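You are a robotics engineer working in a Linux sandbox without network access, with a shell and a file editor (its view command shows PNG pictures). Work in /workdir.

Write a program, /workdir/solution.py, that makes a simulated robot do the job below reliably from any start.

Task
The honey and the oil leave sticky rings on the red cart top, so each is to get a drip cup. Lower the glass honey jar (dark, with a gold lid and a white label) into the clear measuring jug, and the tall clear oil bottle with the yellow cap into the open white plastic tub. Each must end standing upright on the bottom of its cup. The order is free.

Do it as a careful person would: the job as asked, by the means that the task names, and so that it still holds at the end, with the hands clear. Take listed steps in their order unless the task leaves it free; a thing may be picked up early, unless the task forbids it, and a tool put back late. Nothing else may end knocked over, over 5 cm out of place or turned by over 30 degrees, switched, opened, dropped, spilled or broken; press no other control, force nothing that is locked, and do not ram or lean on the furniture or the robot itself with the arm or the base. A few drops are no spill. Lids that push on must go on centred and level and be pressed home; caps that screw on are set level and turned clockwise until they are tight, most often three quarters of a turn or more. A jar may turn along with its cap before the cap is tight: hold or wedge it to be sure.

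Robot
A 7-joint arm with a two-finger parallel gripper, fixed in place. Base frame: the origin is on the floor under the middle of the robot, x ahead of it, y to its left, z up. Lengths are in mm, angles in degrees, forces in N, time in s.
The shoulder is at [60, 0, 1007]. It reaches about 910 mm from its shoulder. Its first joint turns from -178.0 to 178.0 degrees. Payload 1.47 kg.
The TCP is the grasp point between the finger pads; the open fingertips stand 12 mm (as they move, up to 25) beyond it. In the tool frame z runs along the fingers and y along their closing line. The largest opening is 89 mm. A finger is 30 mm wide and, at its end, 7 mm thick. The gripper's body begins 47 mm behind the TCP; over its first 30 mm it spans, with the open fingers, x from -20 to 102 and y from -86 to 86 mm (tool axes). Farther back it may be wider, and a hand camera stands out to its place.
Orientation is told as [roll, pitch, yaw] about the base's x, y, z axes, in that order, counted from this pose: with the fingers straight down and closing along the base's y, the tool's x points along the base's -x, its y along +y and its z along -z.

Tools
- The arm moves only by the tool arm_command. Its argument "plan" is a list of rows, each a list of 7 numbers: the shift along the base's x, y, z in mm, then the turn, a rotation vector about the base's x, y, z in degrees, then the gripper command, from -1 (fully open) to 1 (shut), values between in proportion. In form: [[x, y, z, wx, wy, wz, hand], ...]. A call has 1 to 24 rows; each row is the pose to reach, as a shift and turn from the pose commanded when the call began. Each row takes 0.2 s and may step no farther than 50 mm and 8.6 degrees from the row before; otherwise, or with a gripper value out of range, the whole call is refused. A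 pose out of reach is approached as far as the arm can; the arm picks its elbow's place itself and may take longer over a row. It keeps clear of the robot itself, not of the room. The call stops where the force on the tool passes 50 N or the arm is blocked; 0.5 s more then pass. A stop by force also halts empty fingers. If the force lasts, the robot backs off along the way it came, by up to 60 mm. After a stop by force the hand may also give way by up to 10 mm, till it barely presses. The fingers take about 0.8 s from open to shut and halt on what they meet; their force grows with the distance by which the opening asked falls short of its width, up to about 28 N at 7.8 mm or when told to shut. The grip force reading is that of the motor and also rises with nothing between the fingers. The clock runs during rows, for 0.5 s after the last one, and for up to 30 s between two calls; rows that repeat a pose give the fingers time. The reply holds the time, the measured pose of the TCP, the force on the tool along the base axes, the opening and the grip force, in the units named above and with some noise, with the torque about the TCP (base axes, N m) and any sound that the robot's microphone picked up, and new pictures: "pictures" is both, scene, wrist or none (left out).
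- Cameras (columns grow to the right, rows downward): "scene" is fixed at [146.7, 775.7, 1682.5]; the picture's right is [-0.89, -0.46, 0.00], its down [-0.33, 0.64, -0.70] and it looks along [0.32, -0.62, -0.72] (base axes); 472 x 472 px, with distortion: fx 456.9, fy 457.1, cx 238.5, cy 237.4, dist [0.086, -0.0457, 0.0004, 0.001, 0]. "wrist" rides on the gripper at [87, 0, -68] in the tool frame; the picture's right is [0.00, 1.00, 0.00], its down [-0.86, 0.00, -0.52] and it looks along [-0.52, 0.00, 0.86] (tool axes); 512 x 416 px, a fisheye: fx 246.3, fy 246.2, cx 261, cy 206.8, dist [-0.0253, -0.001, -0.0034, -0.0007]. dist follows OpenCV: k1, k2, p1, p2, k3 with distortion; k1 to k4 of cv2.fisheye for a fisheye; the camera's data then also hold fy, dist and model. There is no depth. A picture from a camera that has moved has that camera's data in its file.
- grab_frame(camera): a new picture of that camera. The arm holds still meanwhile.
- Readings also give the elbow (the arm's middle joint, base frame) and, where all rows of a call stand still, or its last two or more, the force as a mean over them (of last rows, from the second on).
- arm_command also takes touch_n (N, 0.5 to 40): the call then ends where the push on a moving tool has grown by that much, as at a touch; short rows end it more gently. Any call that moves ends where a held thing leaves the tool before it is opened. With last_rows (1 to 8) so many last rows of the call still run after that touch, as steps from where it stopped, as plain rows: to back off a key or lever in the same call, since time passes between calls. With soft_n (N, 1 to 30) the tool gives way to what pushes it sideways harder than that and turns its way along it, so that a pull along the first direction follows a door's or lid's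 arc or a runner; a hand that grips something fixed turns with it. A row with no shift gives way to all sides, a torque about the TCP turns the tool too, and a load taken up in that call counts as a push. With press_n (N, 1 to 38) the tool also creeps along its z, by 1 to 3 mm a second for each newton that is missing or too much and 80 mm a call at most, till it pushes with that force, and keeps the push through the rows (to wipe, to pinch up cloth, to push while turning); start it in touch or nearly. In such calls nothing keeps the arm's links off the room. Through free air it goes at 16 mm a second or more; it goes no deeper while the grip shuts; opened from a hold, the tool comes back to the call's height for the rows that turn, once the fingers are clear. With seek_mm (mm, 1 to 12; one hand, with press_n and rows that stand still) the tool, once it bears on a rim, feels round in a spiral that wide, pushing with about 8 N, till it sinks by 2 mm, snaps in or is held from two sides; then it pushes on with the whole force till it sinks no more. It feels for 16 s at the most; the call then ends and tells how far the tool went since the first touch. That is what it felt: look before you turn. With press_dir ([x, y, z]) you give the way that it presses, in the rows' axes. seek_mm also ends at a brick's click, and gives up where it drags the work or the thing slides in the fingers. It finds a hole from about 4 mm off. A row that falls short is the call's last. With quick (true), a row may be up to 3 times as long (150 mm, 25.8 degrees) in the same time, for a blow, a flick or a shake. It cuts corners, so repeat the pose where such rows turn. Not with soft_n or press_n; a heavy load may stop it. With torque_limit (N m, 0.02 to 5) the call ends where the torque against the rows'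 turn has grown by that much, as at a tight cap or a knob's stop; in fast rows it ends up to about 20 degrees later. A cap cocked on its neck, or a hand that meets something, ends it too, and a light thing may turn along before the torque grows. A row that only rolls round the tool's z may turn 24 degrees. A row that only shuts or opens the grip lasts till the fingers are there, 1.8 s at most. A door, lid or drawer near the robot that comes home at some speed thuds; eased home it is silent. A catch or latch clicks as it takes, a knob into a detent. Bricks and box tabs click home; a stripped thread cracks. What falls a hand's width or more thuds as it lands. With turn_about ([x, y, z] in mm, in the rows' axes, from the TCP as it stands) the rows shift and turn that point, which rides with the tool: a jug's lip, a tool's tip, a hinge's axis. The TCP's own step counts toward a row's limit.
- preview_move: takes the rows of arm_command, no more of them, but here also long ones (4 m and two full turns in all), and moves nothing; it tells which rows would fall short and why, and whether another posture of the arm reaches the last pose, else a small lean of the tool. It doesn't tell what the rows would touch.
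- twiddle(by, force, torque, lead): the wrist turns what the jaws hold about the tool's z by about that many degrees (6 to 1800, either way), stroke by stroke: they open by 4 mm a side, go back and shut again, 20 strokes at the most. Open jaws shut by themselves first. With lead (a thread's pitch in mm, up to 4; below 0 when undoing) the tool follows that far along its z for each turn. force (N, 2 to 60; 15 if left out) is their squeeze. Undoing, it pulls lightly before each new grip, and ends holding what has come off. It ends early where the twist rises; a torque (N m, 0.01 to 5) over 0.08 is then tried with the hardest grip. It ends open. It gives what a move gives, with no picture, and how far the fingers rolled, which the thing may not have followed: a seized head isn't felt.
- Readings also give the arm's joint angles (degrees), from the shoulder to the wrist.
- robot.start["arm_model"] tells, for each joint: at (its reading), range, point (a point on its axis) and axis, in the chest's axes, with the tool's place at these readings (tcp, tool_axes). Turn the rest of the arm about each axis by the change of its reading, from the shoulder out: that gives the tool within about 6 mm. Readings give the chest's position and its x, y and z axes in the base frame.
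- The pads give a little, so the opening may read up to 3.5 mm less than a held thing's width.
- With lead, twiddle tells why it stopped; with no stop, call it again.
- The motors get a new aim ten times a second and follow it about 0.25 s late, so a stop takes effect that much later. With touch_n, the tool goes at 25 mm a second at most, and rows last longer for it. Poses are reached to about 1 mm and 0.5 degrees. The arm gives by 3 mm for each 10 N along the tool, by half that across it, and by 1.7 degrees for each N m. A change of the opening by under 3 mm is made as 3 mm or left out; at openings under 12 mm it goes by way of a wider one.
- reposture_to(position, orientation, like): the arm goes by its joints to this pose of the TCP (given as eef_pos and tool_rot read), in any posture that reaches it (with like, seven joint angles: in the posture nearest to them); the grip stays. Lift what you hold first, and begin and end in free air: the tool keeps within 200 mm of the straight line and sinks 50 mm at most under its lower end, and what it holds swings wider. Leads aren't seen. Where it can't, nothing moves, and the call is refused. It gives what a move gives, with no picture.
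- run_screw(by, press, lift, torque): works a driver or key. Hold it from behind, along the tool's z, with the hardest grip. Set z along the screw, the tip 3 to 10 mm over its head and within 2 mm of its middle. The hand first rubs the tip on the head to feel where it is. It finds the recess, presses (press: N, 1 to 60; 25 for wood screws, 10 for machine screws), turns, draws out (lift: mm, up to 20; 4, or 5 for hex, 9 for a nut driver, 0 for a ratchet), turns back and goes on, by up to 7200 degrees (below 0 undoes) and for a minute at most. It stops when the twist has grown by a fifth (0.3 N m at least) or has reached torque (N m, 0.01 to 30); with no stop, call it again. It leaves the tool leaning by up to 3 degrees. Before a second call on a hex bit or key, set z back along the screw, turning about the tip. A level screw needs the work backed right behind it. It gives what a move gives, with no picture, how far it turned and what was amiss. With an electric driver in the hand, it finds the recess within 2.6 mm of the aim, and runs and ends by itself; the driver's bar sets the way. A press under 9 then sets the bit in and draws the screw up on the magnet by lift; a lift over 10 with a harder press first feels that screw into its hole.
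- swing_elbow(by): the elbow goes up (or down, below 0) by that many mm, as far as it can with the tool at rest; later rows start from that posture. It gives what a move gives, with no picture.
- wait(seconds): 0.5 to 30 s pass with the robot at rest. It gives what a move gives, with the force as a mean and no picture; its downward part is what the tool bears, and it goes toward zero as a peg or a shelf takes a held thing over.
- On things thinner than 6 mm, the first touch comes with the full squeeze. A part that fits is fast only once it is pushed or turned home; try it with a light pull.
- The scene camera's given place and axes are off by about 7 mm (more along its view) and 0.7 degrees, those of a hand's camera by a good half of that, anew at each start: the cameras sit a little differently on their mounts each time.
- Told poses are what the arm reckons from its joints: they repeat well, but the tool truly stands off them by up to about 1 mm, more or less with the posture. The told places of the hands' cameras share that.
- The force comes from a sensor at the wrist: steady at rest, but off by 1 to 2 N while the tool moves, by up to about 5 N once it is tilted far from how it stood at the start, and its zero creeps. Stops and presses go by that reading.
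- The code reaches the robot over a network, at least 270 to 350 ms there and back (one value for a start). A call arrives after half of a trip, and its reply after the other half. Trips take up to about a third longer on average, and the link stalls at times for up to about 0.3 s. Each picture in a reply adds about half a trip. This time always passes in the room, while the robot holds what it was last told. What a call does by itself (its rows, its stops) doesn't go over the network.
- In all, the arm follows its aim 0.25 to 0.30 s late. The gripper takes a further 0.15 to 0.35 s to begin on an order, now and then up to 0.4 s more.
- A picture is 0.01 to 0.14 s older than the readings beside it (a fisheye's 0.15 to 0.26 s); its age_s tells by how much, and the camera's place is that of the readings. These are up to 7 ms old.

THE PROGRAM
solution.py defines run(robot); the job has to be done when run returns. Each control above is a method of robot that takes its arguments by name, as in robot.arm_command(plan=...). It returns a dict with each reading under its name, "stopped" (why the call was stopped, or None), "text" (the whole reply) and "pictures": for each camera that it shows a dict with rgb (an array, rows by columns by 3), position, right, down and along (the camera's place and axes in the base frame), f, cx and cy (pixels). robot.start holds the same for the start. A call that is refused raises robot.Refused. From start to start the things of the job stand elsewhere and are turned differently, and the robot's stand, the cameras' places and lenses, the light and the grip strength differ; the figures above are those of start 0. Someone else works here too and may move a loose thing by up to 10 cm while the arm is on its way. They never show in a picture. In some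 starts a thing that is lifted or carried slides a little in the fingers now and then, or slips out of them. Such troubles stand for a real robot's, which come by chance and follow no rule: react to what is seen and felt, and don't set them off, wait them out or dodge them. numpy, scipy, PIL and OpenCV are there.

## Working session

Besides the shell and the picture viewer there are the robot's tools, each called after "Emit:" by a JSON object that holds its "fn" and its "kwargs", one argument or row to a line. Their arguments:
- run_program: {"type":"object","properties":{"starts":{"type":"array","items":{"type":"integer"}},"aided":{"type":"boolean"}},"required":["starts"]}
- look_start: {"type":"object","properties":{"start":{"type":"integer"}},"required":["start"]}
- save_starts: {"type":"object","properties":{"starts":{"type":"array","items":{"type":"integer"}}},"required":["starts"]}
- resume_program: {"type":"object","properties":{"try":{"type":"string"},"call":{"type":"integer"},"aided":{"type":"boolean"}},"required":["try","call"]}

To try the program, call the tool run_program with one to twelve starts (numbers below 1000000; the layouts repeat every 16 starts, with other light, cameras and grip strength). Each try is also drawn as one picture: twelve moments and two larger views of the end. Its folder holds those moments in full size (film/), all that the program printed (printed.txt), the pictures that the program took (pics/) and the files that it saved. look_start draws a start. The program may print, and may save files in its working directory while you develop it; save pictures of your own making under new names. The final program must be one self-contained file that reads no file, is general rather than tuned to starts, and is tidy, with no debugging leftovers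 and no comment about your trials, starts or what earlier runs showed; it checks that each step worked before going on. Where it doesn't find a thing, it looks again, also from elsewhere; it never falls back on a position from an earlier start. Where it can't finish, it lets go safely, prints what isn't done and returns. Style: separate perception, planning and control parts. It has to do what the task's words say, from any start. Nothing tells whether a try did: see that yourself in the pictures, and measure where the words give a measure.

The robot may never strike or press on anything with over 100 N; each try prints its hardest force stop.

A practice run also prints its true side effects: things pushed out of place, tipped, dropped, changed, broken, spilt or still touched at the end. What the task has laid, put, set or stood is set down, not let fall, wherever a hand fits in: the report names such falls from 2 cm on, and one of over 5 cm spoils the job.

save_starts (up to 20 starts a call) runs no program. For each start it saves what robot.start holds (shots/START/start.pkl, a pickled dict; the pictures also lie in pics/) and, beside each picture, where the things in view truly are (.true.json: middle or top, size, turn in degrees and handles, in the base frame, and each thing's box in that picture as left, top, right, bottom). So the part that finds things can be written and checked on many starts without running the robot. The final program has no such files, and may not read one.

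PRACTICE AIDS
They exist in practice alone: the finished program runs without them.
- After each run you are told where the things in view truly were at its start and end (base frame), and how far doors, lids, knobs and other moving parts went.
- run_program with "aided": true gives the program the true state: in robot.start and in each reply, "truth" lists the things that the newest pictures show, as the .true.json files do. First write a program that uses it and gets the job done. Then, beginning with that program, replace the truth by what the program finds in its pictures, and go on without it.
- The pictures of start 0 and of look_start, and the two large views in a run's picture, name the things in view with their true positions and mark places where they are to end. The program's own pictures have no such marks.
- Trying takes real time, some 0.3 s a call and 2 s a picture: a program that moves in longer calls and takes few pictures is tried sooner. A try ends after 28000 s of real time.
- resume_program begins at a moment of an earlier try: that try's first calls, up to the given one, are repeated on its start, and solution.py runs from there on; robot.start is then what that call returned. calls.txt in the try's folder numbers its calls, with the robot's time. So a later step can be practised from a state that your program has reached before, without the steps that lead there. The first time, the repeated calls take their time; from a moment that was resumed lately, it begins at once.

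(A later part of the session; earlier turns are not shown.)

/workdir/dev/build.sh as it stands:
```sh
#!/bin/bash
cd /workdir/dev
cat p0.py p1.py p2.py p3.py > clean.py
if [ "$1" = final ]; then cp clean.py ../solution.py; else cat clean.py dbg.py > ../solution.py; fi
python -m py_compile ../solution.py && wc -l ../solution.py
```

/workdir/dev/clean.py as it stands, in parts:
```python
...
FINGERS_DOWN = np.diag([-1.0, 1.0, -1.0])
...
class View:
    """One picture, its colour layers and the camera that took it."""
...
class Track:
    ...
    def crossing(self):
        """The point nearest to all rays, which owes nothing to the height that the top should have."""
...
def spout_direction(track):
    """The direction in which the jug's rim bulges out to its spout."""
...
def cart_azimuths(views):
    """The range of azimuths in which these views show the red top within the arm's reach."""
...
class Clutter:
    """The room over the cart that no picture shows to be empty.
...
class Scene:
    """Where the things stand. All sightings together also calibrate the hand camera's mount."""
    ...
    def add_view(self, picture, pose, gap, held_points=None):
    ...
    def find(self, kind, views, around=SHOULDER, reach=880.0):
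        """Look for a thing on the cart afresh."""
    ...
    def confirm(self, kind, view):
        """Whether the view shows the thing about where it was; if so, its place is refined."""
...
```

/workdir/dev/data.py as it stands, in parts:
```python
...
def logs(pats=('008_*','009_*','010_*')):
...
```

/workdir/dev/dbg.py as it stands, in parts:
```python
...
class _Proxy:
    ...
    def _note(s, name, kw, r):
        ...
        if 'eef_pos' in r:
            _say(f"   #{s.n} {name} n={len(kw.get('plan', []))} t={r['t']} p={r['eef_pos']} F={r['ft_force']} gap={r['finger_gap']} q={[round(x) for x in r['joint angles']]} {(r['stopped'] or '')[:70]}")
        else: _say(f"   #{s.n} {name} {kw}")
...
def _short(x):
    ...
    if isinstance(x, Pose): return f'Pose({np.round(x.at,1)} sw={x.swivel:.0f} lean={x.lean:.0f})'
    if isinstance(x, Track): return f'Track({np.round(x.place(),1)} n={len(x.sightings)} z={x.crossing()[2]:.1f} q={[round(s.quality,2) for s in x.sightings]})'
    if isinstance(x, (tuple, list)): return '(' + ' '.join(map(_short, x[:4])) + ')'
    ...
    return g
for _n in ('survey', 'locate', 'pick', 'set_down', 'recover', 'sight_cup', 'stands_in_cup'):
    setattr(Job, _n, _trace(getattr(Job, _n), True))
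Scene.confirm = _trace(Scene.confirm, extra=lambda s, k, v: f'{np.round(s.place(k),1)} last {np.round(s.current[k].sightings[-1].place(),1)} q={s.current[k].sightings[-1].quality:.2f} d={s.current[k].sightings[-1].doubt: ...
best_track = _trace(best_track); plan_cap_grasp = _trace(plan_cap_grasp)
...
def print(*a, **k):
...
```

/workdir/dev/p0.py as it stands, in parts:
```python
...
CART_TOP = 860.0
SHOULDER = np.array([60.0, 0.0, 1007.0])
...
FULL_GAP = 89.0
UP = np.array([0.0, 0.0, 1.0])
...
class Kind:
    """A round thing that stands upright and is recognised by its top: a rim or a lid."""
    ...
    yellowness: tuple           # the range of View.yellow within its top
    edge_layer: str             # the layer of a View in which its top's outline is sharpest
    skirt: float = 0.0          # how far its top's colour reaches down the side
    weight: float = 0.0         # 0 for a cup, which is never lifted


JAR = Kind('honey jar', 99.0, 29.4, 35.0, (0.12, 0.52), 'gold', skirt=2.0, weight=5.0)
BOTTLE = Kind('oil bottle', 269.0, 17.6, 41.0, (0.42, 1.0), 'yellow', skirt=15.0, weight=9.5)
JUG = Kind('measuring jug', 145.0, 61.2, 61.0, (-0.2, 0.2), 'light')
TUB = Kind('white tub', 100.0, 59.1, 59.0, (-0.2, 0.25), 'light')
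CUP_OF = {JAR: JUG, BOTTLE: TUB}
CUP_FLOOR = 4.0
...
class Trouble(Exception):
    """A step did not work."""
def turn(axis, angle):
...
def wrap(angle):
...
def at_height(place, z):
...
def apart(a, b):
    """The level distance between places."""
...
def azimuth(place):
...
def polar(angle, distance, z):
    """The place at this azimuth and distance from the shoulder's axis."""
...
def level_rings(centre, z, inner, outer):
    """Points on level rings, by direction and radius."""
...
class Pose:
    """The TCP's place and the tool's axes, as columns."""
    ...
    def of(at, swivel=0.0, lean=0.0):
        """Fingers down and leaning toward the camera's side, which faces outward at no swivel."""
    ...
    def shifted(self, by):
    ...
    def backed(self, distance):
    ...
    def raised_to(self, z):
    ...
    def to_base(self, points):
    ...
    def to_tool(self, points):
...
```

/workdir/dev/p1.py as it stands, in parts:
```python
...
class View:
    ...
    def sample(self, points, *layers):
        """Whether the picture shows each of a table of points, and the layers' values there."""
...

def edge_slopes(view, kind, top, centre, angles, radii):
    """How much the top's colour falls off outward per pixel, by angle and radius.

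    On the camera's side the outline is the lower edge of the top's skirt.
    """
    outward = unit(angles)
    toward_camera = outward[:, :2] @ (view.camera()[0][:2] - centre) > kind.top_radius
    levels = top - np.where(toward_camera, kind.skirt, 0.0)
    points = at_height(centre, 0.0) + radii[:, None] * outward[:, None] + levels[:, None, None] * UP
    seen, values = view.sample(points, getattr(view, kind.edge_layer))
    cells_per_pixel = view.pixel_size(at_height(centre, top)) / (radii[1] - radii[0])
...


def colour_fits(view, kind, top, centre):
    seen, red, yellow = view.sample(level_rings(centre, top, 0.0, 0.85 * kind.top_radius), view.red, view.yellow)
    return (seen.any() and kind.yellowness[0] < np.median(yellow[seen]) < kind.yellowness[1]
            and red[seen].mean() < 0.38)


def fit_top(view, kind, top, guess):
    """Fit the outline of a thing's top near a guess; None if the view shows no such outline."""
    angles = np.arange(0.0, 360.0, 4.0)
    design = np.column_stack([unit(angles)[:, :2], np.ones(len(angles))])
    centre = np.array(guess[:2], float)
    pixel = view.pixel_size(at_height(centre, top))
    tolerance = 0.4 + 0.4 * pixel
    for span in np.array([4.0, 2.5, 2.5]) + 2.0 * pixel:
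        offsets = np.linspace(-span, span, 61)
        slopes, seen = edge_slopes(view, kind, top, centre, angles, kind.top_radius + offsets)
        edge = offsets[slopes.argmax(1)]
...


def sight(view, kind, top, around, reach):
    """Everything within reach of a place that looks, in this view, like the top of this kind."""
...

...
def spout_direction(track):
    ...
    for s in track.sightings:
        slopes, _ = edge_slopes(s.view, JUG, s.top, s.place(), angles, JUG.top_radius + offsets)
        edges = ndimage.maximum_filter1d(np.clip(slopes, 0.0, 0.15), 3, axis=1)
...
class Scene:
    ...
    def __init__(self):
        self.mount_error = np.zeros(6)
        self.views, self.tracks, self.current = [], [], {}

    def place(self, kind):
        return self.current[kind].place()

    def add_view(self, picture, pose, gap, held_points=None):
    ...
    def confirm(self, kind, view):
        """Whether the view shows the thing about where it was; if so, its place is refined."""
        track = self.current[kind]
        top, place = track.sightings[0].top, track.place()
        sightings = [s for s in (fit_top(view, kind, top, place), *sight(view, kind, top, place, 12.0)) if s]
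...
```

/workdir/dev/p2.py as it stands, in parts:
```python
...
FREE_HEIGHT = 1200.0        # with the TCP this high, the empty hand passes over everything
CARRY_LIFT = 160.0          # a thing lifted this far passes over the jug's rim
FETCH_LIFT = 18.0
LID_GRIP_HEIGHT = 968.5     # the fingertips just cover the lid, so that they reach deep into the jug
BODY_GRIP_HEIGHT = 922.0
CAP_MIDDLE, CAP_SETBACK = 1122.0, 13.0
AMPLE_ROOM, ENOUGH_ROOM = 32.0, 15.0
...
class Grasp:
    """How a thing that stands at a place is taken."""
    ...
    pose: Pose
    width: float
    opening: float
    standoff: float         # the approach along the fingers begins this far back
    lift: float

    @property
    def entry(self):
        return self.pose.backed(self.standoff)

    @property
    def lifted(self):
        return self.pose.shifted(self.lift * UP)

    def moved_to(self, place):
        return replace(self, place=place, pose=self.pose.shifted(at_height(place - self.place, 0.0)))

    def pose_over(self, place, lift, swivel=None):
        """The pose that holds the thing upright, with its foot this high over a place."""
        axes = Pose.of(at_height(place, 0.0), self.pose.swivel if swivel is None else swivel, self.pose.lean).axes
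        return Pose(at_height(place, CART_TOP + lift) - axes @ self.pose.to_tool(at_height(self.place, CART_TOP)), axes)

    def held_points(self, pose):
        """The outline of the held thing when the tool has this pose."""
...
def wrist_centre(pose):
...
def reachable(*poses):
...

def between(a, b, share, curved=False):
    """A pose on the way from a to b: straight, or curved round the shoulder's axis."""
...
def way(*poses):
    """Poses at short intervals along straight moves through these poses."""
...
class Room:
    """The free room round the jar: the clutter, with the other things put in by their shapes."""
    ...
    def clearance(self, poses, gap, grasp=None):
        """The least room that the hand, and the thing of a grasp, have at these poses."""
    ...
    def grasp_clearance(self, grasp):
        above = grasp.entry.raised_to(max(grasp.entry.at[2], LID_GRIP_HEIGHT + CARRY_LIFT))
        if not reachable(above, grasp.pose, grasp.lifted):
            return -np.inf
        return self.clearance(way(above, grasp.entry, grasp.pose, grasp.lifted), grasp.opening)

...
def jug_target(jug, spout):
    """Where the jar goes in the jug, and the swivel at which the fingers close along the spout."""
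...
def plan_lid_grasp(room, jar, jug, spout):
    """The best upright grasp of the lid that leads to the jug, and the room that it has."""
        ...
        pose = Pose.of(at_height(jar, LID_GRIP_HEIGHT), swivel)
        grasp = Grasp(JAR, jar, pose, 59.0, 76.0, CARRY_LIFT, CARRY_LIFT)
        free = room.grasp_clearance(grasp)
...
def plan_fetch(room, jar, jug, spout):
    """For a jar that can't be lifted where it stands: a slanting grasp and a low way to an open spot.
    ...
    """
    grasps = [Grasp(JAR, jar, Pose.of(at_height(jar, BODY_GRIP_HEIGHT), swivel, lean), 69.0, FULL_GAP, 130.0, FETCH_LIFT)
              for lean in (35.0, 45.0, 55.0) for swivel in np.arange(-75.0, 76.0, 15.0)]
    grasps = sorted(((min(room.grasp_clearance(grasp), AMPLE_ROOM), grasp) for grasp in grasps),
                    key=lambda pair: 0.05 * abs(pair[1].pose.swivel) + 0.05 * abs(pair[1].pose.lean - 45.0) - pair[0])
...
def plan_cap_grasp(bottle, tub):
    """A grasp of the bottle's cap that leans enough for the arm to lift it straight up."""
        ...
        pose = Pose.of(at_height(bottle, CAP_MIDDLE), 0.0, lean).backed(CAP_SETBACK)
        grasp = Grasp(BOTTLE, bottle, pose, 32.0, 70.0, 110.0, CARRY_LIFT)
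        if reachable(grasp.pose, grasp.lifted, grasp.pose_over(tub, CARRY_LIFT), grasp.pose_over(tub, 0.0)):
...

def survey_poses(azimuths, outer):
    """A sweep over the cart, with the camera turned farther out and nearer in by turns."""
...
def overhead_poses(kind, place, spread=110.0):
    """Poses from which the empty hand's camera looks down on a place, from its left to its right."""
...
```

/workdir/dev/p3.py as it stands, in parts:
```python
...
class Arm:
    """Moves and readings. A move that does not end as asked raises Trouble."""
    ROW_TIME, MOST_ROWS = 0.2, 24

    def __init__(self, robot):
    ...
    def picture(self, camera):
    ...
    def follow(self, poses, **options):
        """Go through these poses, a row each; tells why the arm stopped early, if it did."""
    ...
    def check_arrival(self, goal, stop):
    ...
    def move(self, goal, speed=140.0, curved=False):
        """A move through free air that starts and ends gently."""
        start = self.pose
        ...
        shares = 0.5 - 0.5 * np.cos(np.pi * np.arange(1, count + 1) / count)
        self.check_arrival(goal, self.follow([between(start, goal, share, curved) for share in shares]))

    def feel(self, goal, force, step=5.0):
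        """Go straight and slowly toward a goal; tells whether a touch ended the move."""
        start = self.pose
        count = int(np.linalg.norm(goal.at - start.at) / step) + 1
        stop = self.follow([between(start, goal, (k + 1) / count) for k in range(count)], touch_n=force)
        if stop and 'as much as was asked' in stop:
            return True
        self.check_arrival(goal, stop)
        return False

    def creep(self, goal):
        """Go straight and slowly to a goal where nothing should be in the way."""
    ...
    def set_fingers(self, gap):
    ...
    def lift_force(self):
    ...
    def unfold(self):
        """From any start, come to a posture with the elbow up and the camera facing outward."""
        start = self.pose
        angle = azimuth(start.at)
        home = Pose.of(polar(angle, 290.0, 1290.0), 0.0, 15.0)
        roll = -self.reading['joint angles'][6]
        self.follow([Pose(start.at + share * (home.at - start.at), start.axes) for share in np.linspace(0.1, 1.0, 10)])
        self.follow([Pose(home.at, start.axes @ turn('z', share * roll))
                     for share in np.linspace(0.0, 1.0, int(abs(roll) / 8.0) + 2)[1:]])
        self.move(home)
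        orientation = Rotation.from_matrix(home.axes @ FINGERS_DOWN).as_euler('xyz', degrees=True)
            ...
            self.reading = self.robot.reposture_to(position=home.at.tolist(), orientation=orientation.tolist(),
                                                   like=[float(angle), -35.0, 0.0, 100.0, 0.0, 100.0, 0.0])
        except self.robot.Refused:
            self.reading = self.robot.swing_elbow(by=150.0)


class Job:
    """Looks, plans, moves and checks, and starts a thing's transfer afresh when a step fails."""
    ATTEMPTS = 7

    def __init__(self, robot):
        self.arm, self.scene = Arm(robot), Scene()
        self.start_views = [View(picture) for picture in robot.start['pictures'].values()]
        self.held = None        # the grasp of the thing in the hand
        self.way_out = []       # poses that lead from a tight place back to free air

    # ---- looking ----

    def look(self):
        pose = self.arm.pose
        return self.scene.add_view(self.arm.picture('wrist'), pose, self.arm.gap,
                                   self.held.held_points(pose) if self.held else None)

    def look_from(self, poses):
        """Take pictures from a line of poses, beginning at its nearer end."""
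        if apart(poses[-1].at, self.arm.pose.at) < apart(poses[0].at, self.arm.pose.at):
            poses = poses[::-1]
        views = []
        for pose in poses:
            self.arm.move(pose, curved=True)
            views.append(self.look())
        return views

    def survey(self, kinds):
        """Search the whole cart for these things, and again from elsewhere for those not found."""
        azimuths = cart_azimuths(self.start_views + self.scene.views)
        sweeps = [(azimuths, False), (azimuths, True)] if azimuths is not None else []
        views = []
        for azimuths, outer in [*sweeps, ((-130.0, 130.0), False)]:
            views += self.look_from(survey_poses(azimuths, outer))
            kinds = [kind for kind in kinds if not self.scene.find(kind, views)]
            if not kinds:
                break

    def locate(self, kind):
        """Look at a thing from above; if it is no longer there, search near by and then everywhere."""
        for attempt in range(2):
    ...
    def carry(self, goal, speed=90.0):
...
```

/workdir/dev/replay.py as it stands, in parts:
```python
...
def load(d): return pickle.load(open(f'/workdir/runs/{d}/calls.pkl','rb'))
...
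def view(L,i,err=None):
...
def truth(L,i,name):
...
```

```bash
cd /workdir
cat > /tmp/e1.py <<'E'
import sys,glob; sys.path.insert(0,'/workdir/dev')
from replay import *
def sag(r):
    pose=pose_of(r); axis=wrist_centre(pose)-SHOULDER; axis/=np.linalg.norm(axis)
    arm=np.array(r['elbow'])-SHOULDER; across=arm-axis*(arm@axis)
    return np.linalg.norm(across)*np.sqrt(1-axis[2]**2)-across[2]
for d in sorted(glob.glob('/workdir/runs/01[12]_*')):
    d=d.split('/')[-1]; L=load(d)
    print(d,' '.join(f"{sag(r):.0f}" for i,(n,k,r) in enumerate(L[:125]) if n in('arm_command','reposture_to') and len(k.get('plan',[0]*9))>3))
E
python /tmp/e1.py
```

```text
011_start17 0 1 3 0 1 0 0 0 1 2 3 6 7 5 4 0 4 5 10 0 0 0 0 0 0 0 0 0 0 1 5 7 2 0 0 0 0 0 0 0 0 0 0 3 1 2 2 2 1 3 1 0
012_start11 0 1 2 0 1 4 7 15 19 33 36 39 40 21 4 5 2 11 16 19 19 18 18 21 94 92 68 64 61 52 54 30 103 109 118 55 93 109 107 55 70 101 106 110 69 62 65 36 42 31 23 39 46 55 60 64 59 59 41 0 0 4 8
012_start112 10 1 1 0 2 1 0 0 0 1 2 4 0 0 1 1 0 0 19 23 32 38 35 30 34 24 22 0 0 0 0 1 3 0 0 0 0 0 0 0 0 0 0 0 0 0 0 3 7 5 8 13 1 1 0 0 1 6 6 6 10 3 4
012_start114 27 4 4 0 1 1 0 0 0 1 2 4 1 0 0 0 0 2 0 0 0 0 0 1 1 1 1 1 1 0 1 3 7 5 2 1 3 2 0 1 0 8 21 2 13 8 21 1 12 7 20 1 11 0 0 0 0 2 1 4 8 5 2
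012_start115 4 0 0 0 4 2 1 0 0 0 1 2 0 0 1 0 0 0 0 1 5 8 7 3 3 1 4 0 0 1 2 4 9 1 0 0 0 0 0 0 0 1 1 1 1 1 2 5 10 14 20 10 4 5 7 4 0 0 0 1 0
012_start116 0 3 6 0 0 0 0 1 2 3 6 7 5 2 0 1 3 1 5 7 7 7 8 3 4 2 0 0 0 1 2 6 10 1 0 0 1 1 1 1 1 8 9 9 9 7 4 1 0 2 7 10 6 3 2 3 3 1 1 1 0 2
012_start118 1 5 8 0 1 0 0 1 1 3 4 6 5 3 0 2 3 7 121 139 126 114 111 117 120 153 128 5 2 1 2 0 0 1 2 4 0 0 0 0 3 1 0 1 3 6 0 0 0 0 4 2 0 3 4 8 0 0 0 0 6 2
012_start122 0 1 2 0 0 0 1 2 4 4 9 10 13 8 5 5 1 9 12 5 0 0 1 0 0 3 6 6 2 2 5 2 0 2 1 6 4 3 4 4 9 5 3 4 3 9 6 7 8 8 6 1 1 1 1 1 20 12 7 6 3 2 0
012_start126 24 3 3 0 0 0 0 1 1 3 4 7 9 5 2 0 0 0 0 1 1 1 1 1 1 1 1 0 1 1 4 4 12 14 4 1 1 2 1 1 1 1 13 16 17 16 12 3 10 13 26 27 21 9 12 16 8 4 4 4 15
```

```bash
cd /workdir && sed -n 50,88p runs/012_start118/trace.txt | grep -E "#|plan" | grep -v grab_frame | cut -c1-150 | sed -E 's/F=\[[^]]*\] //'; python - <<'E'
import sys; sys.path.insert(0,'/workdir/dev')
from replay import *
L=load('012_start118')
print([(i,np.round(L[i][2]['elbow']).tolist()) for i in range(31,52) if 'elbow' in L[i][2]])
for j in L[0][2]['arm_model']['joints'] if isinstance(L[0][2]['arm_model'],dict) and 'joints' in L[0][2]['arm_model'] else [L[0][2]['arm_model']]: print(j)
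E
```

```text
<< plan_lid_grasp  [574.7  88.4] [402.7 165.2] 222.0 -> (Grasp([574.7  88.4] sw=-120 lean=0) 2.5) 
<< plan_fetch (Grasp([574.7  88.4] sw=45 lean=55) ([540.  20.]) 30.0)
   #33 arm_command n=13 t=52.9 p=[513.5, 1.8, 1128.8] gap=88.8 q=[63, -59, -60, 131, -10, 45, -49] 
   #34 arm_command n=3 t=54.4 p=[513.4, 1.8, 1128.7] gap=88.8 q=[63, -59, -60, 131, -10, 45, -49] 
   #35 arm_command n=24 t=60.1 p=[513.1, 1.4, 1010.9] gap=88.8 q=[64, -60, -74, 143, -14, 33, -57] 
   #36 arm_command n=3 t=61.5 p=[512.9, 1.6, 996.5] gap=88.8 q=[64, -60, -76, 144, -14, 30, -58] 
   #38 arm_command n=14 t=65.7 p=[547.0, 47.7, 956.2] gap=88.8 q=[79, -56, -85, 144, -14, 18, -58] 
   #40 arm_command n=12 t=69.5 p=[574.0, 87.2, 922.6] gap=88.8 q=[93, -54, -95, 141, -14, 8, -58] 
   #42 wait n=0 t=71.5 p=[573.9, 87.2, 922.7] gap=88.8 q=[93, -54, -95, 141, -14, 8, -58] 
   #43 arm_command n=3 t=74.0 p=[573.8, 87.5, 922.9] gap=69.6 q=[93, -54, -95, 141, -14, 8, -58] 
   #44 arm_command n=4 t=75.6 p=[574.9, 86.8, 939.0] gap=69.6 q=[92, -53, -92, 140, -14, 11, -57] 
   #45 wait n=0 t=76.9 p=[575.0, 87.0, 939.0] gap=69.6 q=[92, -53, -92, 140, -14, 11, -57] 
   #46 arm_command n=8 t=79.3 p=[539.0, 20.0, 940.5] gap=69.6 q=[74, -53, -86, 149, -15, 10, -56] 
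   #47 arm_command n=23 t=83.7 p=[540.7, 20.1, 922.9] gap=69.6 q=[76, -54, -90, 148, -16, 9, -58] stopped in row 18: the force on 
   #48 arm_command n=3 t=85.7 p=[540.2, 20.0, 922.9] gap=88.8 q=[76, -54, -90, 148, -16, 9, -58] 
   #49 arm_command n=12 t=88.9 p=[468.7, -59.4, 997.2] gap=88.8 q=[47, -64, -72, 150, -15, 34, -59] 
   #50 arm_command n=6 t=90.9 p=[468.2, -58.9, 1128.3] gap=88.8 q=[47, -63, -55, 136, -8, 49, -50] 
   #51 arm_command n=3 t=92.4 p=[468.4, -59.1, 1128.2] gap=88.8 q=[47, -63, -55, 136, -8, 49, -50] 
   #52 arm_command n=14 t=96.0 p=[470.7, -91.7, 1199.9] gap=88.8 q=[10, -36, -15, 124, -16, 58, 12] 
   #54 arm_command n=6 t=98.5 p=[519.5, 19.8, 1200.3] gap=88.8 q=[19, -28, -12, 119, -10, 54, 7] 
[(31, [-22.0, -67.0, 1285.0]), (33, [-7.0, -232.0, 1181.0]), (34, [-7.0, -232.0, 1182.0]), (35, [-3.0, -244.0, 1165.0]), (36, [-1.0, -244.0, 1166.0]), (38, [65.0, -246.0, 1175.0]), (40, [125.0, -235.0, 1178.0]), (42, [125.0, -235.0, 1178.0]), (43, [125.0, -235.0, 1178.0]), (44, [119.0, -233.0, 1183.0]), (45, [119.0, -233.0, 1183.0]), (46, [45.0, -238.0, 1185.0]), (47, [55.0, -243.0, 1179.0]), (48, [54.0, -244.0, 1178.0]), (49, [-77.0, -222.0, 1150.0]), (50, [-75.0, -210.0, 1169.0]), (51, [-75.0, -210.0, 1168.0])]
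{'at': [40.99, -8.02, 14.89, 72.55, 2.22, 115.23, -123.3], 'range': [[-175.0, 175.0], [-116.0, 118.0], [-175.0, 175.0], [-3.0, 181.0], [-175.0, 175.0], [-95.0, 178.0], [-175.0, 175.0]], 'point': [[60.0, 0.0, 0.0], [60.0, 0.0, 0.0], [29.1, -26.8, 290.1], [58.2, 16.3, 297.2], [207.7, 249.5, 513.1], [207.7, 249.5, 513.1], [249.5, 312.9, 416.0]], 'axis': [[0.0, 0.0, 1.0], [-0.6559, 0.7549, 0.0], [-0.1053, -0.0915, 0.9902], [-0.8259, 0.5627, -0.0359], [0.4968, 0.7563, 0.4256], [-0.8356, 0.5493, -0.0008], [0.0003, -0.001, -1.0]], 'slides': [False, False, False, False, False, False, False], 'tcp': [249.5, 312.8, 266.2], 'tool_axes': [[-1.0, 0.0003, -0.0003], [0.0003, 1.0, -0.001], [0.0003, -0.001, -1.0]]}
```

```bash
cd /workdir && cp /tmp/t10.py dev/t10.py; python - <<'E'
import re
def sub(path, old, new):
    s=open(path).read(); assert s.count(old)==1,(path,old,s.count(old)); open(path,'w').write(s.replace(old,new))
sub('dev/p0.py','''    edge_layer: str             # the layer of a View in which its top's outline is sharpest
    skirt: float = 0.0          # how far its top's colour reaches down the side
''','''    outlines: tuple             # layers of a View that outline its top, and how far down its side each does
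''')
sub('dev/p0.py','''JAR = Kind('honey jar', 99.0, 29.4, 35.0, (0.12, 0.52), 'gold', skirt=2.0, weight=5.0)
BOTTLE = Kind('oil bottle', 269.0, 17.6, 41.0, (0.42, 1.0), 'yellow', skirt=15.0, weight=9.5)
JUG = Kind('measuring jug', 145.0, 61.2, 61.0, (-0.2, 0.2), 'light')
TUB = Kind('white tub', 100.0, 59.1, 59.0, (-0.2, 0.25), 'light')''','''JAR = Kind('honey jar', 98.0, 29.4, 35.0, (0.12, 0.52), (('gold', 2.0), ('yellow', 14.0)), weight=5.0)
BOTTLE = Kind('oil bottle', 269.0, 17.6, 41.0, (0.42, 1.0), (('yellow', 15.0),), weight=9.5)
JUG = Kind('measuring jug', 145.0, 61.2, 61.0, (-0.2, 0.2), (('light', 0.0),))
TUB = Kind('white tub', 100.0, 59.1, 59.0, (-0.2, 0.25), (('light', 0.0),))''')
sub('dev/p1.py','def edge_slopes(view, kind, top, centre, angles, radii):','def edge_slopes(view, kind, outline, top, centre, angles, radii):')
sub('dev/p1.py','''    On the camera's side the outline is the lower edge of the top's skirt.
    """
''','''    On the camera's side the outline is the lower edge of the top's skirt.
    """
    layer, skirt = outline
''')
sub('dev/p1.py','np.where(toward_camera, kind.skirt, 0.0)','np.where(toward_camera, skirt, 0.0)')
sub('dev/p1.py','getattr(view, kind.edge_layer)','getattr(view, layer)')
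sub('dev/p1.py','''    seen, red, yellow = view.sample(level_rings(centre, top, 0.0, 0.85 * kind.top_radius), view.red, view.yellow)
''','''    inner = 0.0 if kind.weight else 0.5 * kind.top_radius
    seen, red, yellow = view.sample(level_rings(centre, top, inner, 0.85 * kind.top_radius), view.red, view.yellow)
''')
sub('dev/p1.py','''def fit_top(view, kind, top, guess):
    """Fit the outline of a thing's top near a guess; None if the view shows no such outline."""
''','''def fit_outline(view, kind, outline, top, guess):
''')
sub('dev/p1.py','edge_slopes(view, kind, top, centre, angles, kind.top_radius + offsets)','edge_slopes(view, kind, outline, top, centre, angles, kind.top_radius + offsets)')
sub('dev/p1.py','''def sight(view, kind, top, around, reach):''','''def fit_top(view, kind, top, guess):
    """Fit the outline of a thing's top near a guess; None if the view shows no such outline."""
    fits = (fit_outline(view, kind, outline, top, guess) for outline in kind.outlines)
    return max(filter(None, fits), key=lambda sighting: sighting.quality, default=None)


def sight(view, kind, top, around, reach):''')
sub('dev/p1.py','edge_slopes(s.view, JUG, s.top,','edge_slopes(s.view, JUG, JUG.outlines[0], s.top,')
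sub('dev/p1.py','''        self.views, self.tracks, self.current = [], [], {}

    def place(self, kind):
        return self.current[kind].place()
''','''        self.views, self.tracks = [], []
        self.current = {}       # the track of each thing that has been seen where it now stands
        self.expected = {}      # where the hand has left the things not seen since

    def place(self, kind):
        return self.current[kind].place() if kind in self.current else self.expected.get(kind)

    def expect(self, kind, place):
        """Drop what was seen of a thing: it should now be at this place, or anywhere if that is None."""
        self.current.pop(kind, None)
        self.expected[kind] = place

    def at_cup(self, kind):
        place, cup = self.place(kind), self.place(CUP_OF[kind])
        return place is not None and cup is not None and apart(place, cup) < CUP_OF[kind].top_radius
''')
sub('dev/p1.py','''        track = self.current[kind]
        top, place =''','''        if kind not in self.current:
            return False
        track = self.current[kind]
        top, place =''')
E
cat dev/t10.py | head -40
```

```text
import sys; sys.path.insert(0,'/workdir/dev')
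exec(open('/workdir/dev/clean.py').read())
from data import *; from mont import mont
import time
Ls=logs()
KN=dict(jar=JAR,jug=JUG,tub=TUB,bottle=BOTTLE)
def pose_of(r): return Pose(np.array(r['eef_pos'],float),Rotation.from_euler('xyz',r['tool_rot'],degrees=True).as_matrix()@FINGERS_DOWN)
ims=[];ims2=[]
for s,L in Ls.items():
    T=truth(L); S=Scene(); t0=time.time()
    az=cart_azimuths([View(p) for p in L[0]['pictures'].values()])
    vs=[S.add_view(r['pictures']['wrist'],pose_of(r),r['finger_gap']) for r in L[1:] if 'wrist' in r['pictures'] and r['tag'] in ('survey','jar','tub','bot')]
    ok=[S.find(k,vs) and apart(S.place(k),T[n]).round(1) for n,k in KN.items()]; t1=time.time()
    sp=spout_direction(S.current[JUG])
    C=Clutter(vs[:7]); room=Room(C,{k:S.place(k) for k in S.current},sp); t2=time.time()
    g,free=plan_lid_grasp(room,S.place(JAR),S.place(JUG),sp)
    f=plan_fetch(room,S.place(JAR),S.place(JUG),sp) if free<15 else None; f=f if f and f[0] else None
    cg=plan_cap_grasp(S.place(BOTTLE),S.place(TUB))
    print(s,az.round(),[round(float(azimuth(T[n]))) for n in KN],[float(x) for x in ok],'free',np.round(free),g and round(g.pose.swivel),f and (round(f[0].pose.swivel),round(f[0].pose.lean),np.array(f[1]).tolist(),round(f[2])),'cap',round(cg.pose.lean),'t %.1f %.1f %.1f'%(t1-t0,t2-t1,time.time()-t2))
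    rr=[r for r in L if r.get('tag')=='jar'][1]; im2=rr['pictures']['wrist']['rgb'][:,:,::-1].copy(); v=vs[5]
    I=np.argwhere((room.distance<0)&(C.levels>1025)); P=np.column_stack([C.grid[I[:,0],I[:,1]],C.levels[I[:,2]]])
    for u in v.pixels(P): cv2.circle(im2,(int(u[0]),int(u[1])),0,(0,255,0),-1)
    ims2.append(im2[:330,40:480])
    h=np.where(room.distance<0,C.levels,860).max(-1)
    im=cv2.applyColorMap(np.clip((h-860)*255/300,0,255).astype(np.uint8),cv2.COLORMAP_JET)
    im[(h==860)&C.bare]=(255,255,255); im[(h==860)&~C.bare]=60
    im=cv2.resize(im,None,fx=4,fy=4,interpolation=0)
    for p in [T['jar']]+(f[1] if f else []):
        c=((p-C.grid[0,0])/10+0.5)*4; cv2.circle(im,(int(c[1]),int(c[0])),14,(255,0,255),2)
    im=im[440:790,240:680] if s%16!=11 else im[440:790,40:480]
    ims.append(im[::-1,::-1].copy())
mont(ims[:16],'/workdir/w/a.png',4,0.9)
mont(ims2[:16],'/workdir/w/b.png',4,0.95)
```

```bash
cd /workdir && python - <<'E'
def sub(path, old, new):
    s=open(path).read(); assert s.count(old)==1,(path,old,s.count(old)); open(path,'w').write(s.replace(old,new))
p='dev/p2.py'
sub(p,'''    width: float
    opening: float
''','''    width: float
    opening: float          # the gap between the fingers on their way in
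    release: float          # and on their way out
''')
sub(p,'''    def pose_over(self, place, lift, swivel=None):
        """The pose that holds the thing upright, with its foot this high over a place."""
        axes = Pose.of(at_height(place, 0.0), self.pose.swivel if swivel is None else swivel, self.pose.lean).axes
        return Pose(at_height(place, CART_TOP + lift) - axes @ self.pose.to_tool(at_height(self.place, CART_TOP)), axes)
''','''    @property
    def foot(self):
        """The middle of the thing's bottom, in the tool frame."""
        return self.pose.to_tool(at_height(self.place, CART_TOP))

    def moved_to(self, place):
        return replace(self, place=place, pose=self.pose.shifted(at_height(place - self.place, 0.0)))

    def pose_over(self, place, lift, swivel=None):
        """The pose that holds the thing upright, with its foot this high over a place."""
        axes = Pose.of(at_height(place, 0.0), self.pose.swivel if swivel is None else swivel, self.pose.lean).axes
        return Pose(at_height(place, CART_TOP + lift) - axes @ self.foot, axes)
''')
s=open(p).read()
old='''    def moved_to(self, place):
        return replace(self, place=place, pose=self.pose.shifted(at_height(place - self.place, 0.0)))

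'''
s=s.replace(old,'',1); open(p,'w').write(s)
sub(p,'''def between(a, b, share, curved=False):''','''def elbow_sag(elbow, pose):
    """How far the elbow lies under the highest place that it can have at this pose."""
    axis = wrist_centre(pose) - SHOULDER
    axis /= np.linalg.norm(axis)
    across = elbow - SHOULDER - axis * ((elbow - SHOULDER) @ axis)
    return np.linalg.norm(across) * np.hypot(axis[0], axis[1]) - across[2]


def between(a, b, share, curved=False):''')
sub(p,'Grasp(JAR, jar, pose, 59.0, 76.0, CARRY_LIFT, CARRY_LIFT)','Grasp(JAR, jar, pose, width=59.0, opening=76.0, release=64.0, standoff=CARRY_LIFT, lift=CARRY_LIFT)')
sub(p,'''    grasps = [Grasp(JAR, jar, Pose.of(at_height(jar, BODY_GRIP_HEIGHT), swivel, lean), 69.0, FULL_GAP, 130.0, FETCH_LIFT)
''','''    grasps = [Grasp(JAR, jar, Pose.of(at_height(jar, BODY_GRIP_HEIGHT), swivel, lean),
                    width=69.0, opening=FULL_GAP, release=FULL_GAP, standoff=130.0, lift=FETCH_LIFT)
''')
sub(p,'Grasp(BOTTLE, bottle, pose, 32.0, 70.0, 110.0, CARRY_LIFT)','Grasp(BOTTLE, bottle, pose, width=32.0, opening=70.0, release=70.0, standoff=110.0, lift=CARRY_LIFT)')
sub(p,'''CARRY_LIFT = 160.0          # a thing lifted this far passes over the jug's rim
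FETCH_LIFT = 18.0
LID_GRIP_HEIGHT = 968.5     # the fingertips just cover the lid, so that they reach deep into the jug
''','''CARRY_LIFT = 160.0          # a thing lifted this far passes over the jug's rim
FETCH_LIFT = 18.0
LID_GRIP_HEIGHT = 968.5     # the fingertips just cover the lid, so that they reach deep into the jug
CLEAR_HEIGHT = LID_GRIP_HEIGHT + CARRY_LIFT     # and this high, over all but the bottle
''')
sub(p,'''    @property
    def lifted(self):''','''    @property
    def above_entry(self):
        return self.entry.raised_to(max(self.entry.at[2], CLEAR_HEIGHT))

    @property
    def lifted(self):''')
sub(p,'''        above = grasp.entry.raised_to(max(grasp.entry.at[2], LID_GRIP_HEIGHT + CARRY_LIFT))
        if not reachable(above, grasp.pose, grasp.lifted):
            return -np.inf
        return self.clearance(way(above, grasp.entry, grasp.pose, grasp.lifted), grasp.opening)''','''        poses = grasp.above_entry, grasp.entry, grasp.pose, grasp.lifted
        return self.clearance(way(*poses), grasp.opening) if reachable(*poses) else -np.inf''')
s=open(p).read().rstrip('\n')+'''


def cup_viewpoints(grasp, over_cup):
    """Poses near the one over a cup from which the camera sees its rim past the held thing."""
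    side = -np.sign(wrap(azimuth(grasp.place) - azimuth(over_cup.at))) or 1.0
    shifts = ([(0.0, 0.0, 0.0), (-60.0, 0.0, 70.0), (-30.0, 70.0, 70.0), (-30.0, -70.0, 70.0)] if grasp.kind == JAR else
              [(-70.0, 160.0 * side, 35.0), (0.0, 230.0 * side, 35.0), (-70.0, -160.0 * side, 35.0)])
    return [pose for shift in shifts for pose in [over_cup.shifted(turn('z', over_cup.heading) @ shift)]
            if reachable(pose)]

'''
open(p,'w').write(s)

p='dev/p3.py'
s=open(p).read()
s=s[:s.index('class Job:')]
open(p,'w').write(s+'''class Job:
    """Looks, plans, moves and checks, and starts a thing's transfer afresh when a step fails."""
    MOST_STEPS = 12
    LANDING = 34.0          # a held thing stands on the cart or in its cup if it touches down under this lift

    def __init__(self, robot):
        self.arm, self.scene = Arm(robot), Scene()
        self.start_views = [View(picture) for picture in robot.start['pictures'].values()]
        self.grasp = None       # the grasp under way, from the hand's approach until it is clear again
        self.gripping = False

    # ---- looking ----

    def look(self):
        pose = self.arm.pose
        return self.scene.add_view(self.arm.picture('wrist'), pose, self.arm.gap,
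                                   self.grasp.held_points(pose) if self.gripping else None)

    def look_from(self, poses):
        """Take pictures from a line of poses, beginning at its nearer end."""
        if apart(poses[-1].at, self.arm.pose.at) < apart(poses[0].at, self.arm.pose.at):
            poses = poses[::-1]
        views = []
        for pose in poses:
            self.arm.move(pose, curved=True)
            views.append(self.look())
        return views

    def survey(self, kinds):
        """Search the whole cart for these things, and again from elsewhere for those not found."""
        azimuths = cart_azimuths(self.start_views + self.scene.views)
        sweeps = [(azimuths, False), (azimuths, True)] if azimuths is not None else []
        views = []
        for azimuths, outer in [*sweeps, ((-130.0, 130.0), False)]:
            views += self.look_from(survey_poses(azimuths, outer))
            kinds = [kind for kind in kinds if not self.scene.find(kind, views)]
            if not kinds:
                break

    def locate(self, kind):
        """Look at a thing from above; if it is no longer there, search near by and then everywhere."""
        scene = self.scene
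        for _ in range(2):
            if scene.place(kind) is None:
                self.survey([kind])
            place = scene.place(kind)
            if place is None:
                break
            views = self.look_from(overhead_poses(kind, place))
            confirmed = [scene.confirm(kind, view) for view in views]
            if sum(confirmed) >= 2 and confirmed[-1]:
                return
            views = views[1:] + self.look_from(overhead_poses(kind, place, 50.0)[::2])
            if scene.find(kind, views, place, 170.0):
                return
            scene.expect(kind, None)
        raise Trouble(f'the {kind.name} was not found')

    def still_there(self, kind):
        if not self.scene.confirm(kind, self.look()):
            raise Trouble(f'the {kind.name} is no longer where it was')
        return self.scene.place(kind)

    def sight_cup(self, cup, viewpoints):
        """With a thing in hand, make sure where its cup stands."""
        views = []
        for pose in viewpoints:
            self.carry(pose)
            views.append(self.look())
            if self.scene.confirm(cup, views[-1]):
                return
        if not self.scene.find(cup, views, self.scene.place(cup), 150.0):
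            raise Trouble(f'the {cup.name} is no longer where it was')

    def stands_in_cup(self, kind):
        """Whether the pictures show the thing upright on the bottom of its cup."""
        scene, cup = self.scene, CUP_OF[kind]
        place, top = scene.place(kind), CART_TOP + CUP_FLOOR + kind.height
        views = self.look_from(overhead_poses(kind, place, 130.0))
        thing = best_track(views, kind, top, place, 140.0, on_cart=False)
        scene.expect(kind, thing and thing.place())
        if thing is None:
            return False
        if not any([scene.confirm(cup, view) for view in views]):
            self.locate(cup)
        middle = thing.crossing()
        return apart(scene.place(cup), middle) < cup.top_radius - kind.body_radius and abs(middle[2] - top) < 8.0

    # ---- handling ----

    def holds(self):
        return self.gripping and abs(self.arm.gap - self.grasp.width) < 4.5

    def check_hold(self):
        if not self.holds():
            raise Trouble(f'the {self.grasp.kind.name} is not in the fingers')

    def carry(self, goal, speed=90.0):
        self.arm.move(goal, speed)
        self.check_hold()

    def pick(self, grasp):
        """Close in on a thing, looking again at each stage, and lift it."""
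        arm, kind = self.arm, grasp.kind
        arm.move(grasp.above_entry)
        arm.set_fingers(grasp.opening)
        self.grasp = grasp
        if arm.pose.at[2] > grasp.entry.at[2] + 5.0:
            arm.creep(grasp.entry)
        for distance in (60.0, 0.0):
            self.grasp = grasp = grasp.moved_to(self.still_there(kind))
            arm.creep(grasp.pose.backed(distance))
        if apart(self.still_there(kind), grasp.place) > 7.0:
            raise Trouble(f'the {kind.name} is not between the fingers')
        empty = arm.lift_force()
        self.gripping = True
        arm.set_fingers(0.0)
        self.check_hold()
        self.carry(grasp.pose.shifted(FETCH_LIFT * UP), 30.0)
        if empty - arm.lift_force() < 0.5 * kind.weight:
            raise Trouble(f'the hand does not bear the weight of the {kind.name}')
        if grasp.lift > FETCH_LIFT:
            self.carry(grasp.lifted, 50.0)

    def lower(self):
        """Lower the held thing until it touches down; tells whether it came all the way down."""
        arm, grasp = self.arm, self.grasp
        start, level = arm.pose, grasp.pose.at[2]
        landing = start.raised_to(level + self.LANDING)
        if start.at[2] > landing.at[2] + 3.0 and arm.feel(landing, 3.0):
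            return False
        if not arm.feel(start.raised_to(level - 6.0), 0.6 * grasp.kind.weight, step=1.2):
            raise Trouble(f'the {grasp.kind.name} found nothing to stand on')
        self.check_hold()
        return True

    def let_go(self):
        """Open the fingers, and take the hand back the way it came and up into free air."""
        arm, grasp = self.arm, self.grasp
        if self.gripping:
            self.scene.expect(grasp.kind, arm.pose.to_base(grasp.foot)[:2])
            arm.set_fingers(grasp.release)
            self.gripping = False
        rise = grasp.entry.at[2] - arm.pose.at[2]
        if rise > 5.0:
            arm.move(arm.pose.backed(rise / np.cos(np.radians(grasp.pose.lean))), 60.0)
        if arm.pose.at[2] < CLEAR_HEIGHT - 5.0:
            arm.move(arm.pose.raised_to(CLEAR_HEIGHT))
        arm.set_fingers(FULL_GAP)
        self.grasp = None

    def set_down(self):
        if not self.lower():
            raise Trouble(f'the {self.grasp.kind.name} met something on its way down')
        self.let_go()

    def put_in_cup(self, over_cup):
        """Lower the held thing into its cup; over_cup() gives the pose above the cup as last seen."""
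        grasp = self.grasp
        cup = CUP_OF[grasp.kind]
        for _ in range(3):
            self.sight_cup(cup, cup_viewpoints(grasp, over_cup()))
            self.carry(over_cup())
            if self.lower():
                self.let_go()
                return
            self.carry(self.arm.pose.raised_to(grasp.lifted.at[2]))
        raise Trouble(f'the {grasp.kind.name} does not go into the {cup.name}')

    def recover(self):
        """Put back what the hand still holds, or else set it down where it is, and get clear."""
        arm = self.arm
        for put_back in (True, True, False):
            try:
                grasp = self.grasp
                if self.holds():
                    if put_back and grasp.lift == CARRY_LIFT and apart(arm.pose.at, grasp.pose.at) > 10.0:
                        self.carry(arm.pose.raised_to(max(arm.pose.at[2], grasp.lifted.at[2])))
                        self.carry(grasp.lifted)
                    self.set_down()
                elif grasp:
                    self.let_go()
                return
            except Trouble as trouble:
                print(f'While getting clear: {trouble}.')
        arm.set_fingers(self.grasp.release)
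        raise Stuck

    # ---- the two transfers ----

    def move_jar(self):
        """Put the jar into the jug or, if it can't be lifted where it stands, fetch it to an open spot."""
        scene = self.scene
        jar, jug, spout = scene.place(JAR), scene.place(JUG), spout_direction(scene.current[JUG])
        room = Room(Clutter(scene.views[-20:]), {kind: scene.place(kind) for kind in scene.current}, spout)
        grasp, free = plan_lid_grasp(room, jar, jug, spout)
        if free < ENOUGH_ROOM:
            fetch, places, fetch_free = plan_fetch(room, jar, jug, spout)
            if fetch_free > max(free + 5.0, 0.0):
                self.pick(fetch)
                for place in places:
                    self.carry(self.grasp.pose_over(place, FETCH_LIFT), 60.0)
                self.set_down()
                return
        if free < 0.0:
            raise Trouble('there is no room to take the honey jar')

        def over_jug():
            target, swivel = jug_target(scene.place(JUG), spout_direction(scene.current[JUG]))
            return self.grasp.pose_over(target, CARRY_LIFT, swivel)

        self.pick(grasp)
        self.put_in_cup(over_jug)

    def move_bottle(self):
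        grasp = plan_cap_grasp(self.scene.place(BOTTLE), self.scene.place(TUB))
        if grasp is None:
            raise Trouble('the oil bottle or the tub is out of reach')
        self.pick(grasp)
        self.put_in_cup(lambda: self.grasp.pose_over(self.scene.place(TUB), CARRY_LIFT))

    def advance(self, kind):
        """Take the next step toward having a thing in its cup; tells whether it stands there."""
        if self.scene.at_cup(kind):
            return self.stands_in_cup(kind)
        self.locate(CUP_OF[kind])
        self.locate(kind)
        if not self.scene.at_cup(kind):
            {JAR: self.move_jar, BOTTLE: self.move_bottle}[kind]()
        return False

    def stand_in_cup(self, kind):
        for _ in range(self.MOST_STEPS):
            try:
                if self.advance(kind):
                    return True
            except Trouble as trouble:
                print(f'Starting afresh with the {kind.name}: {trouble}.')
                self.recover()
        return False

    def run(self):
        done = set()
        try:
            self.arm.unfold()
            self.survey([TUB, JUG, BOTTLE, JAR])
            for kind in CUP_OF:
                if self.stand_in_cup(kind):
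                    done.add(kind)
            self.arm.move(rest_pose(self.arm.pose), curved=True)
        except Trouble as trouble:
            print(f'Giving up: {trouble}.')
        for kind, cup in CUP_OF.items():
            print(f'The {kind.name} stands in the {cup.name}.' if kind in done else
                  f'Not done: the {kind.name} does not stand in the {cup.name}.')


def run(robot):
    Job(robot).run()
''')
sub(p,'''        arm.set_fingers(self.grasp.release)
        raise Stuck
''','''        arm.set_fingers(self.grasp.release)
        raise Trouble('the hand could not get clear')
''')
sub(p,'''        self.check_arrival(goal, self.follow([between(start, goal, share, curved) for share in shares]))
''','''        self.check_arrival(goal, self.follow([between(start, goal, share, curved) for share in shares]))
        sag = elbow_sag(np.array(self.reading['elbow']), self.pose)
        if sag > self.MOST_SAG:
            self.raise_elbow(sag)

    def raise_elbow(self, by):
        try:
            self.reading = self.robot.swing_elbow(by=float(by))
        except self.robot.Refused as refusal:
            print(f'The elbow stays where it is: {refusal}')
''')
sub(p,'''    ROW_TIME, MOST_ROWS = 0.2, 24
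''','''    ROW_TIME, MOST_ROWS, MOST_SAG = 0.2, 24, 25.0
''')
sub(p,'''"""A move through free air that starts and ends gently."""''','''"""A move through free air that starts and ends gently, and leaves the elbow up."""''')
sub(p,'''        angle = azimuth(start.at)
        home = Pose.of(polar(angle, 290.0, 1290.0), 0.0, 15.0)
        roll = -self.reading['joint angles'][6]
        self.follow([Pose(start.at + share * (home.at - start.at), start.axes) for share in np.linspace(0.1, 1.0, 10)])
        self.follow([Pose(home.at, start.axes @ turn('z', share * roll))
                     for share in np.linspace(0.0, 1.0, int(abs(roll) / 8.0) + 2)[1:]])
''','''        home, roll = rest_pose(start), -self.reading['joint angles'][6]
        poses = [Pose(start.at + share * (home.at - start.at), start.axes) for share in np.linspace(0.1, 1.0, 10)]
        poses += [Pose(home.at, start.axes @ turn('z', share * roll))
                  for share in np.linspace(0.0, 1.0, int(abs(roll) / 8.0) + 2)[1:]]
        self.check_arrival(poses[-1], self.follow(poses))
''')
sub(p,'like=[float(angle), -35.0','like=[float(azimuth(home.at)), -35.0')
sub(p,'''            self.reading = self.robot.swing_elbow(by=150.0)''','''            self.raise_elbow(150.0)''')
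sub('dev/p2.py','''def survey_poses(azimuths, outer):''','''def rest_pose(pose):
    """The pose near the robot and high over the cart to which the hand draws back from this one."""
    return Pose.of(polar(azimuth(pose.at), 290.0, 1290.0), 0.0, 15.0)


def survey_poses(azimuths, outer):''')
sub('dev/dbg.py',"('survey', 'locate', 'pick', 'set_down', 'recover', 'sight_cup', 'stands_in_cup')","('survey', 'locate', 'pick', 'lower', 'let_go', 'recover', 'sight_cup', 'stands_in_cup')")
sub('dev/dbg.py',"extra=lambda s, k, v: f'","extra=lambda s, k, v: '' if k not in s.current else f'")
sub('dev/dbg.py',"q={[round(s.quality,2) for s in x.sightings]}","q={[round(float(s.quality),2) for s in x.sightings]}")
sub('dev/dbg.py',"""q={[round(x) for x in r['joint angles']]} ""","""q={[round(x) for x in r['joint angles']]} ez={r['elbow'][2]:.0f} """)
E
dev/build.sh && timeout 550 python dev/t10.py 2>&1 | cut -c1-200
```

```text
1166 ../solution.py
96 [-20.  77.] [5, 15, 47, 56] [0.5, 1.6, 1.0, 1.7] free -2.0 -120 (60, 55, [[580.0, -60.0]], 20) cap 45 t 4.1 0.5 0.5
97 [-25.  84.] [1, 16, 56, 62] [3.5, 5.2, 2.2, 3.1] free 23.0 -120 None cap 45 t 3.7 0.5 0.1
98 [-24.  70.] [-15, 14, 63, 55] [0.9, 2.3, 1.4, 1.1] free 30.0 -30 None cap 45 t 3.7 0.5 0.1
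99 [-21.  68.] [-5, 23, 55, 53] [2.1, 2.4, 1.0, 1.1] free -inf None (45, 55, [[620.0, -100.0]], 27) cap 45 t 3.6 0.5 0.5
100 [-20.  70.] [-6, 31, 60, 52] [6.2, 4.5, 2.1, 4.2] free -inf None (60, 35, [[580.0, -60.0]], 8) cap 45 t 3.6 0.5 0.6
101 [-24.  79.] [0, 21, 61, 59] [2.3, 2.5, 1.1, 1.8] free 10.0 -105 (45, 55, [[500.0, -40.0]], 30) cap 45 t 3.7 0.5 0.6
102 [-21.  70.] [10, 26, 52, 54] [1.3, 2.4, 0.2, 1.9] free -5.0 -75 (45, 55, [[540.0, 20.0]], 30) cap 45 t 3.7 0.5 0.5
103 [-21.  70.] [-6, 25, 53, 55] [1.4, 1.4, 1.2, 1.1] free 30.0 0 None cap 45 t 3.8 0.5 0.1
104 [-25.  73.] [-16, 14, 57, 55] [2.3, 3.0, 0.3, 1.0] free 30.0 -60 None cap 45 t 3.8 0.5 0.1
105 [-19.  68.] [-16, 22, 58, 54] [1.8, 3.2, 1.0, 1.7] free 30.0 -45 None cap 45 t 3.8 0.6 0.1
106 [-20.  70.] [-15, 20, 55, 54] [3.5, 4.1, 2.0, 2.7] free -inf None (0, 45, [[620.0, -120.0]], 30) cap 45 t 3.8 0.5 0.6
27 [-73.  13.] [-63, -37, -2, 2] [2.8, 1.6, 0.4, 1.1] free -inf None (60, 55, [[320.0, -500.0]], 30) cap 45 t 3.7 0.6 0.6
5019 [-72.  10.] [-63, -37, -1, 2] [1.4, 2.2, 1.0, 1.5] free -inf None (45, 45, [[320.0, -500.0]], 30) cap 45 t 3.8 0.6 0.5
108 [-25.  75.] [-7, 32, 63, 53] [3.6, 5.6, 2.4, 1.8] free 19.0 -105 None cap 45 t 3.7 0.5 0.1
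109 [-24.  76.] [-7, 17, 50, 54] [1.4, 1.6, 0.1, 2.0] free 30.0 -15 None cap 45 t 3.6 0.5 0.1
110 [-25.  81.] [-8, 25, 63, 60] [1.1, 1.6, 1.4, 0.8] free -inf None (75, 45, [[600.0, -160.0]], 30) cap 45 t 3.5 0.5 0.6
111 [-25.  74.] [3, 27, 58, 54] [1.4, 0.5, 2.7, 3.3] free -1.0 -120 (30, 55, [[520.0, -20.0]], 30) cap 45 t 3.6 0.5 0.5
```

```bash
cd /workdir && cat > dev/t11.py <<'E'
import sys; sys.path.insert(0,'/workdir/dev')
exec(open('/workdir/dev/clean.py').read())
from data import *
Ls=logs()
def pose_of(r): return Pose(np.array(r['eef_pos'],float),Rotation.from_euler('xyz',r['tool_rot'],degrees=True).as_matrix()@FINGERS_DOWN)
for h in map(float,sys.argv[1:]):
    KN=dict(tub=TUB,jug=JUG,bottle=BOTTLE,jar=replace(JAR,height=h)); E=[]
    for s,L in Ls.items():
        T=truth(L); S=Scene()
        vs=[S.add_view(r['pictures']['wrist'],pose_of(r),r['finger_gap']) for r in L[1:] if 'wrist' in r['pictures'] and r['tag'] in ('survey','jar','jug')]
        for n,k in KN.items(): S.find(k,vs)
        E.append([apart(S.place(k),T[n]) if k in S.current else np.nan for n,k in KN.items()])
    E=np.array(E); print(h,'rms',np.sqrt(np.nanmean(E**2,0)).round(2),'max',np.nanmax(E,0).round(1),'missing',np.isnan(E).sum(0))
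E
timeout 550 python dev/t11.py 98 99 100
```

```text
98.0 rms [1.21 2.53 2.19 1.67] max [2.2 4.  4.8 2.8] missing [0 0 3 0]
99.0 rms [1.15 2.52 1.94 1.62] max [2.  3.9 3.8 2.8] missing [0 0 3 0]
100.0 rms [1.14 2.52 1.87 1.61] max [1.9 3.9 3.1 2.8] missing [0 0 3 0]
```

```bash
cd /workdir && sed -i "s/Kind('honey jar', 98.0/Kind('honey jar', 98.5/" dev/p0.py && dev/build.sh
cat > dev/sum.sh <<'E'
#!/bin/bash
# short summary of traces: dev/sum.sh 013
for d in /workdir/runs/$1_start*; do echo "== $(basename $d) calls=$(grep -c '^   #' $d/trace.txt) swings=$(grep -c swing_elbow $d/trace.txt) minez=$(grep -o 'ez=[0-9]*' $d/trace.txt | cut -d= -f2 | sort -n | head -1) $(grep -o ' t=[0-9.]*' $d/trace.txt | tail -1)"
grep -E "PRINT|plan_fetch|plan_lid|Traceback|confirm.*False|best_track.*None" $d/trace.txt | grep -v "stands in the" | cut -c1-150 | head -${2:-14}; done
E
chmod +x dev/sum.sh
```

```text
1166 ../solution.py
```

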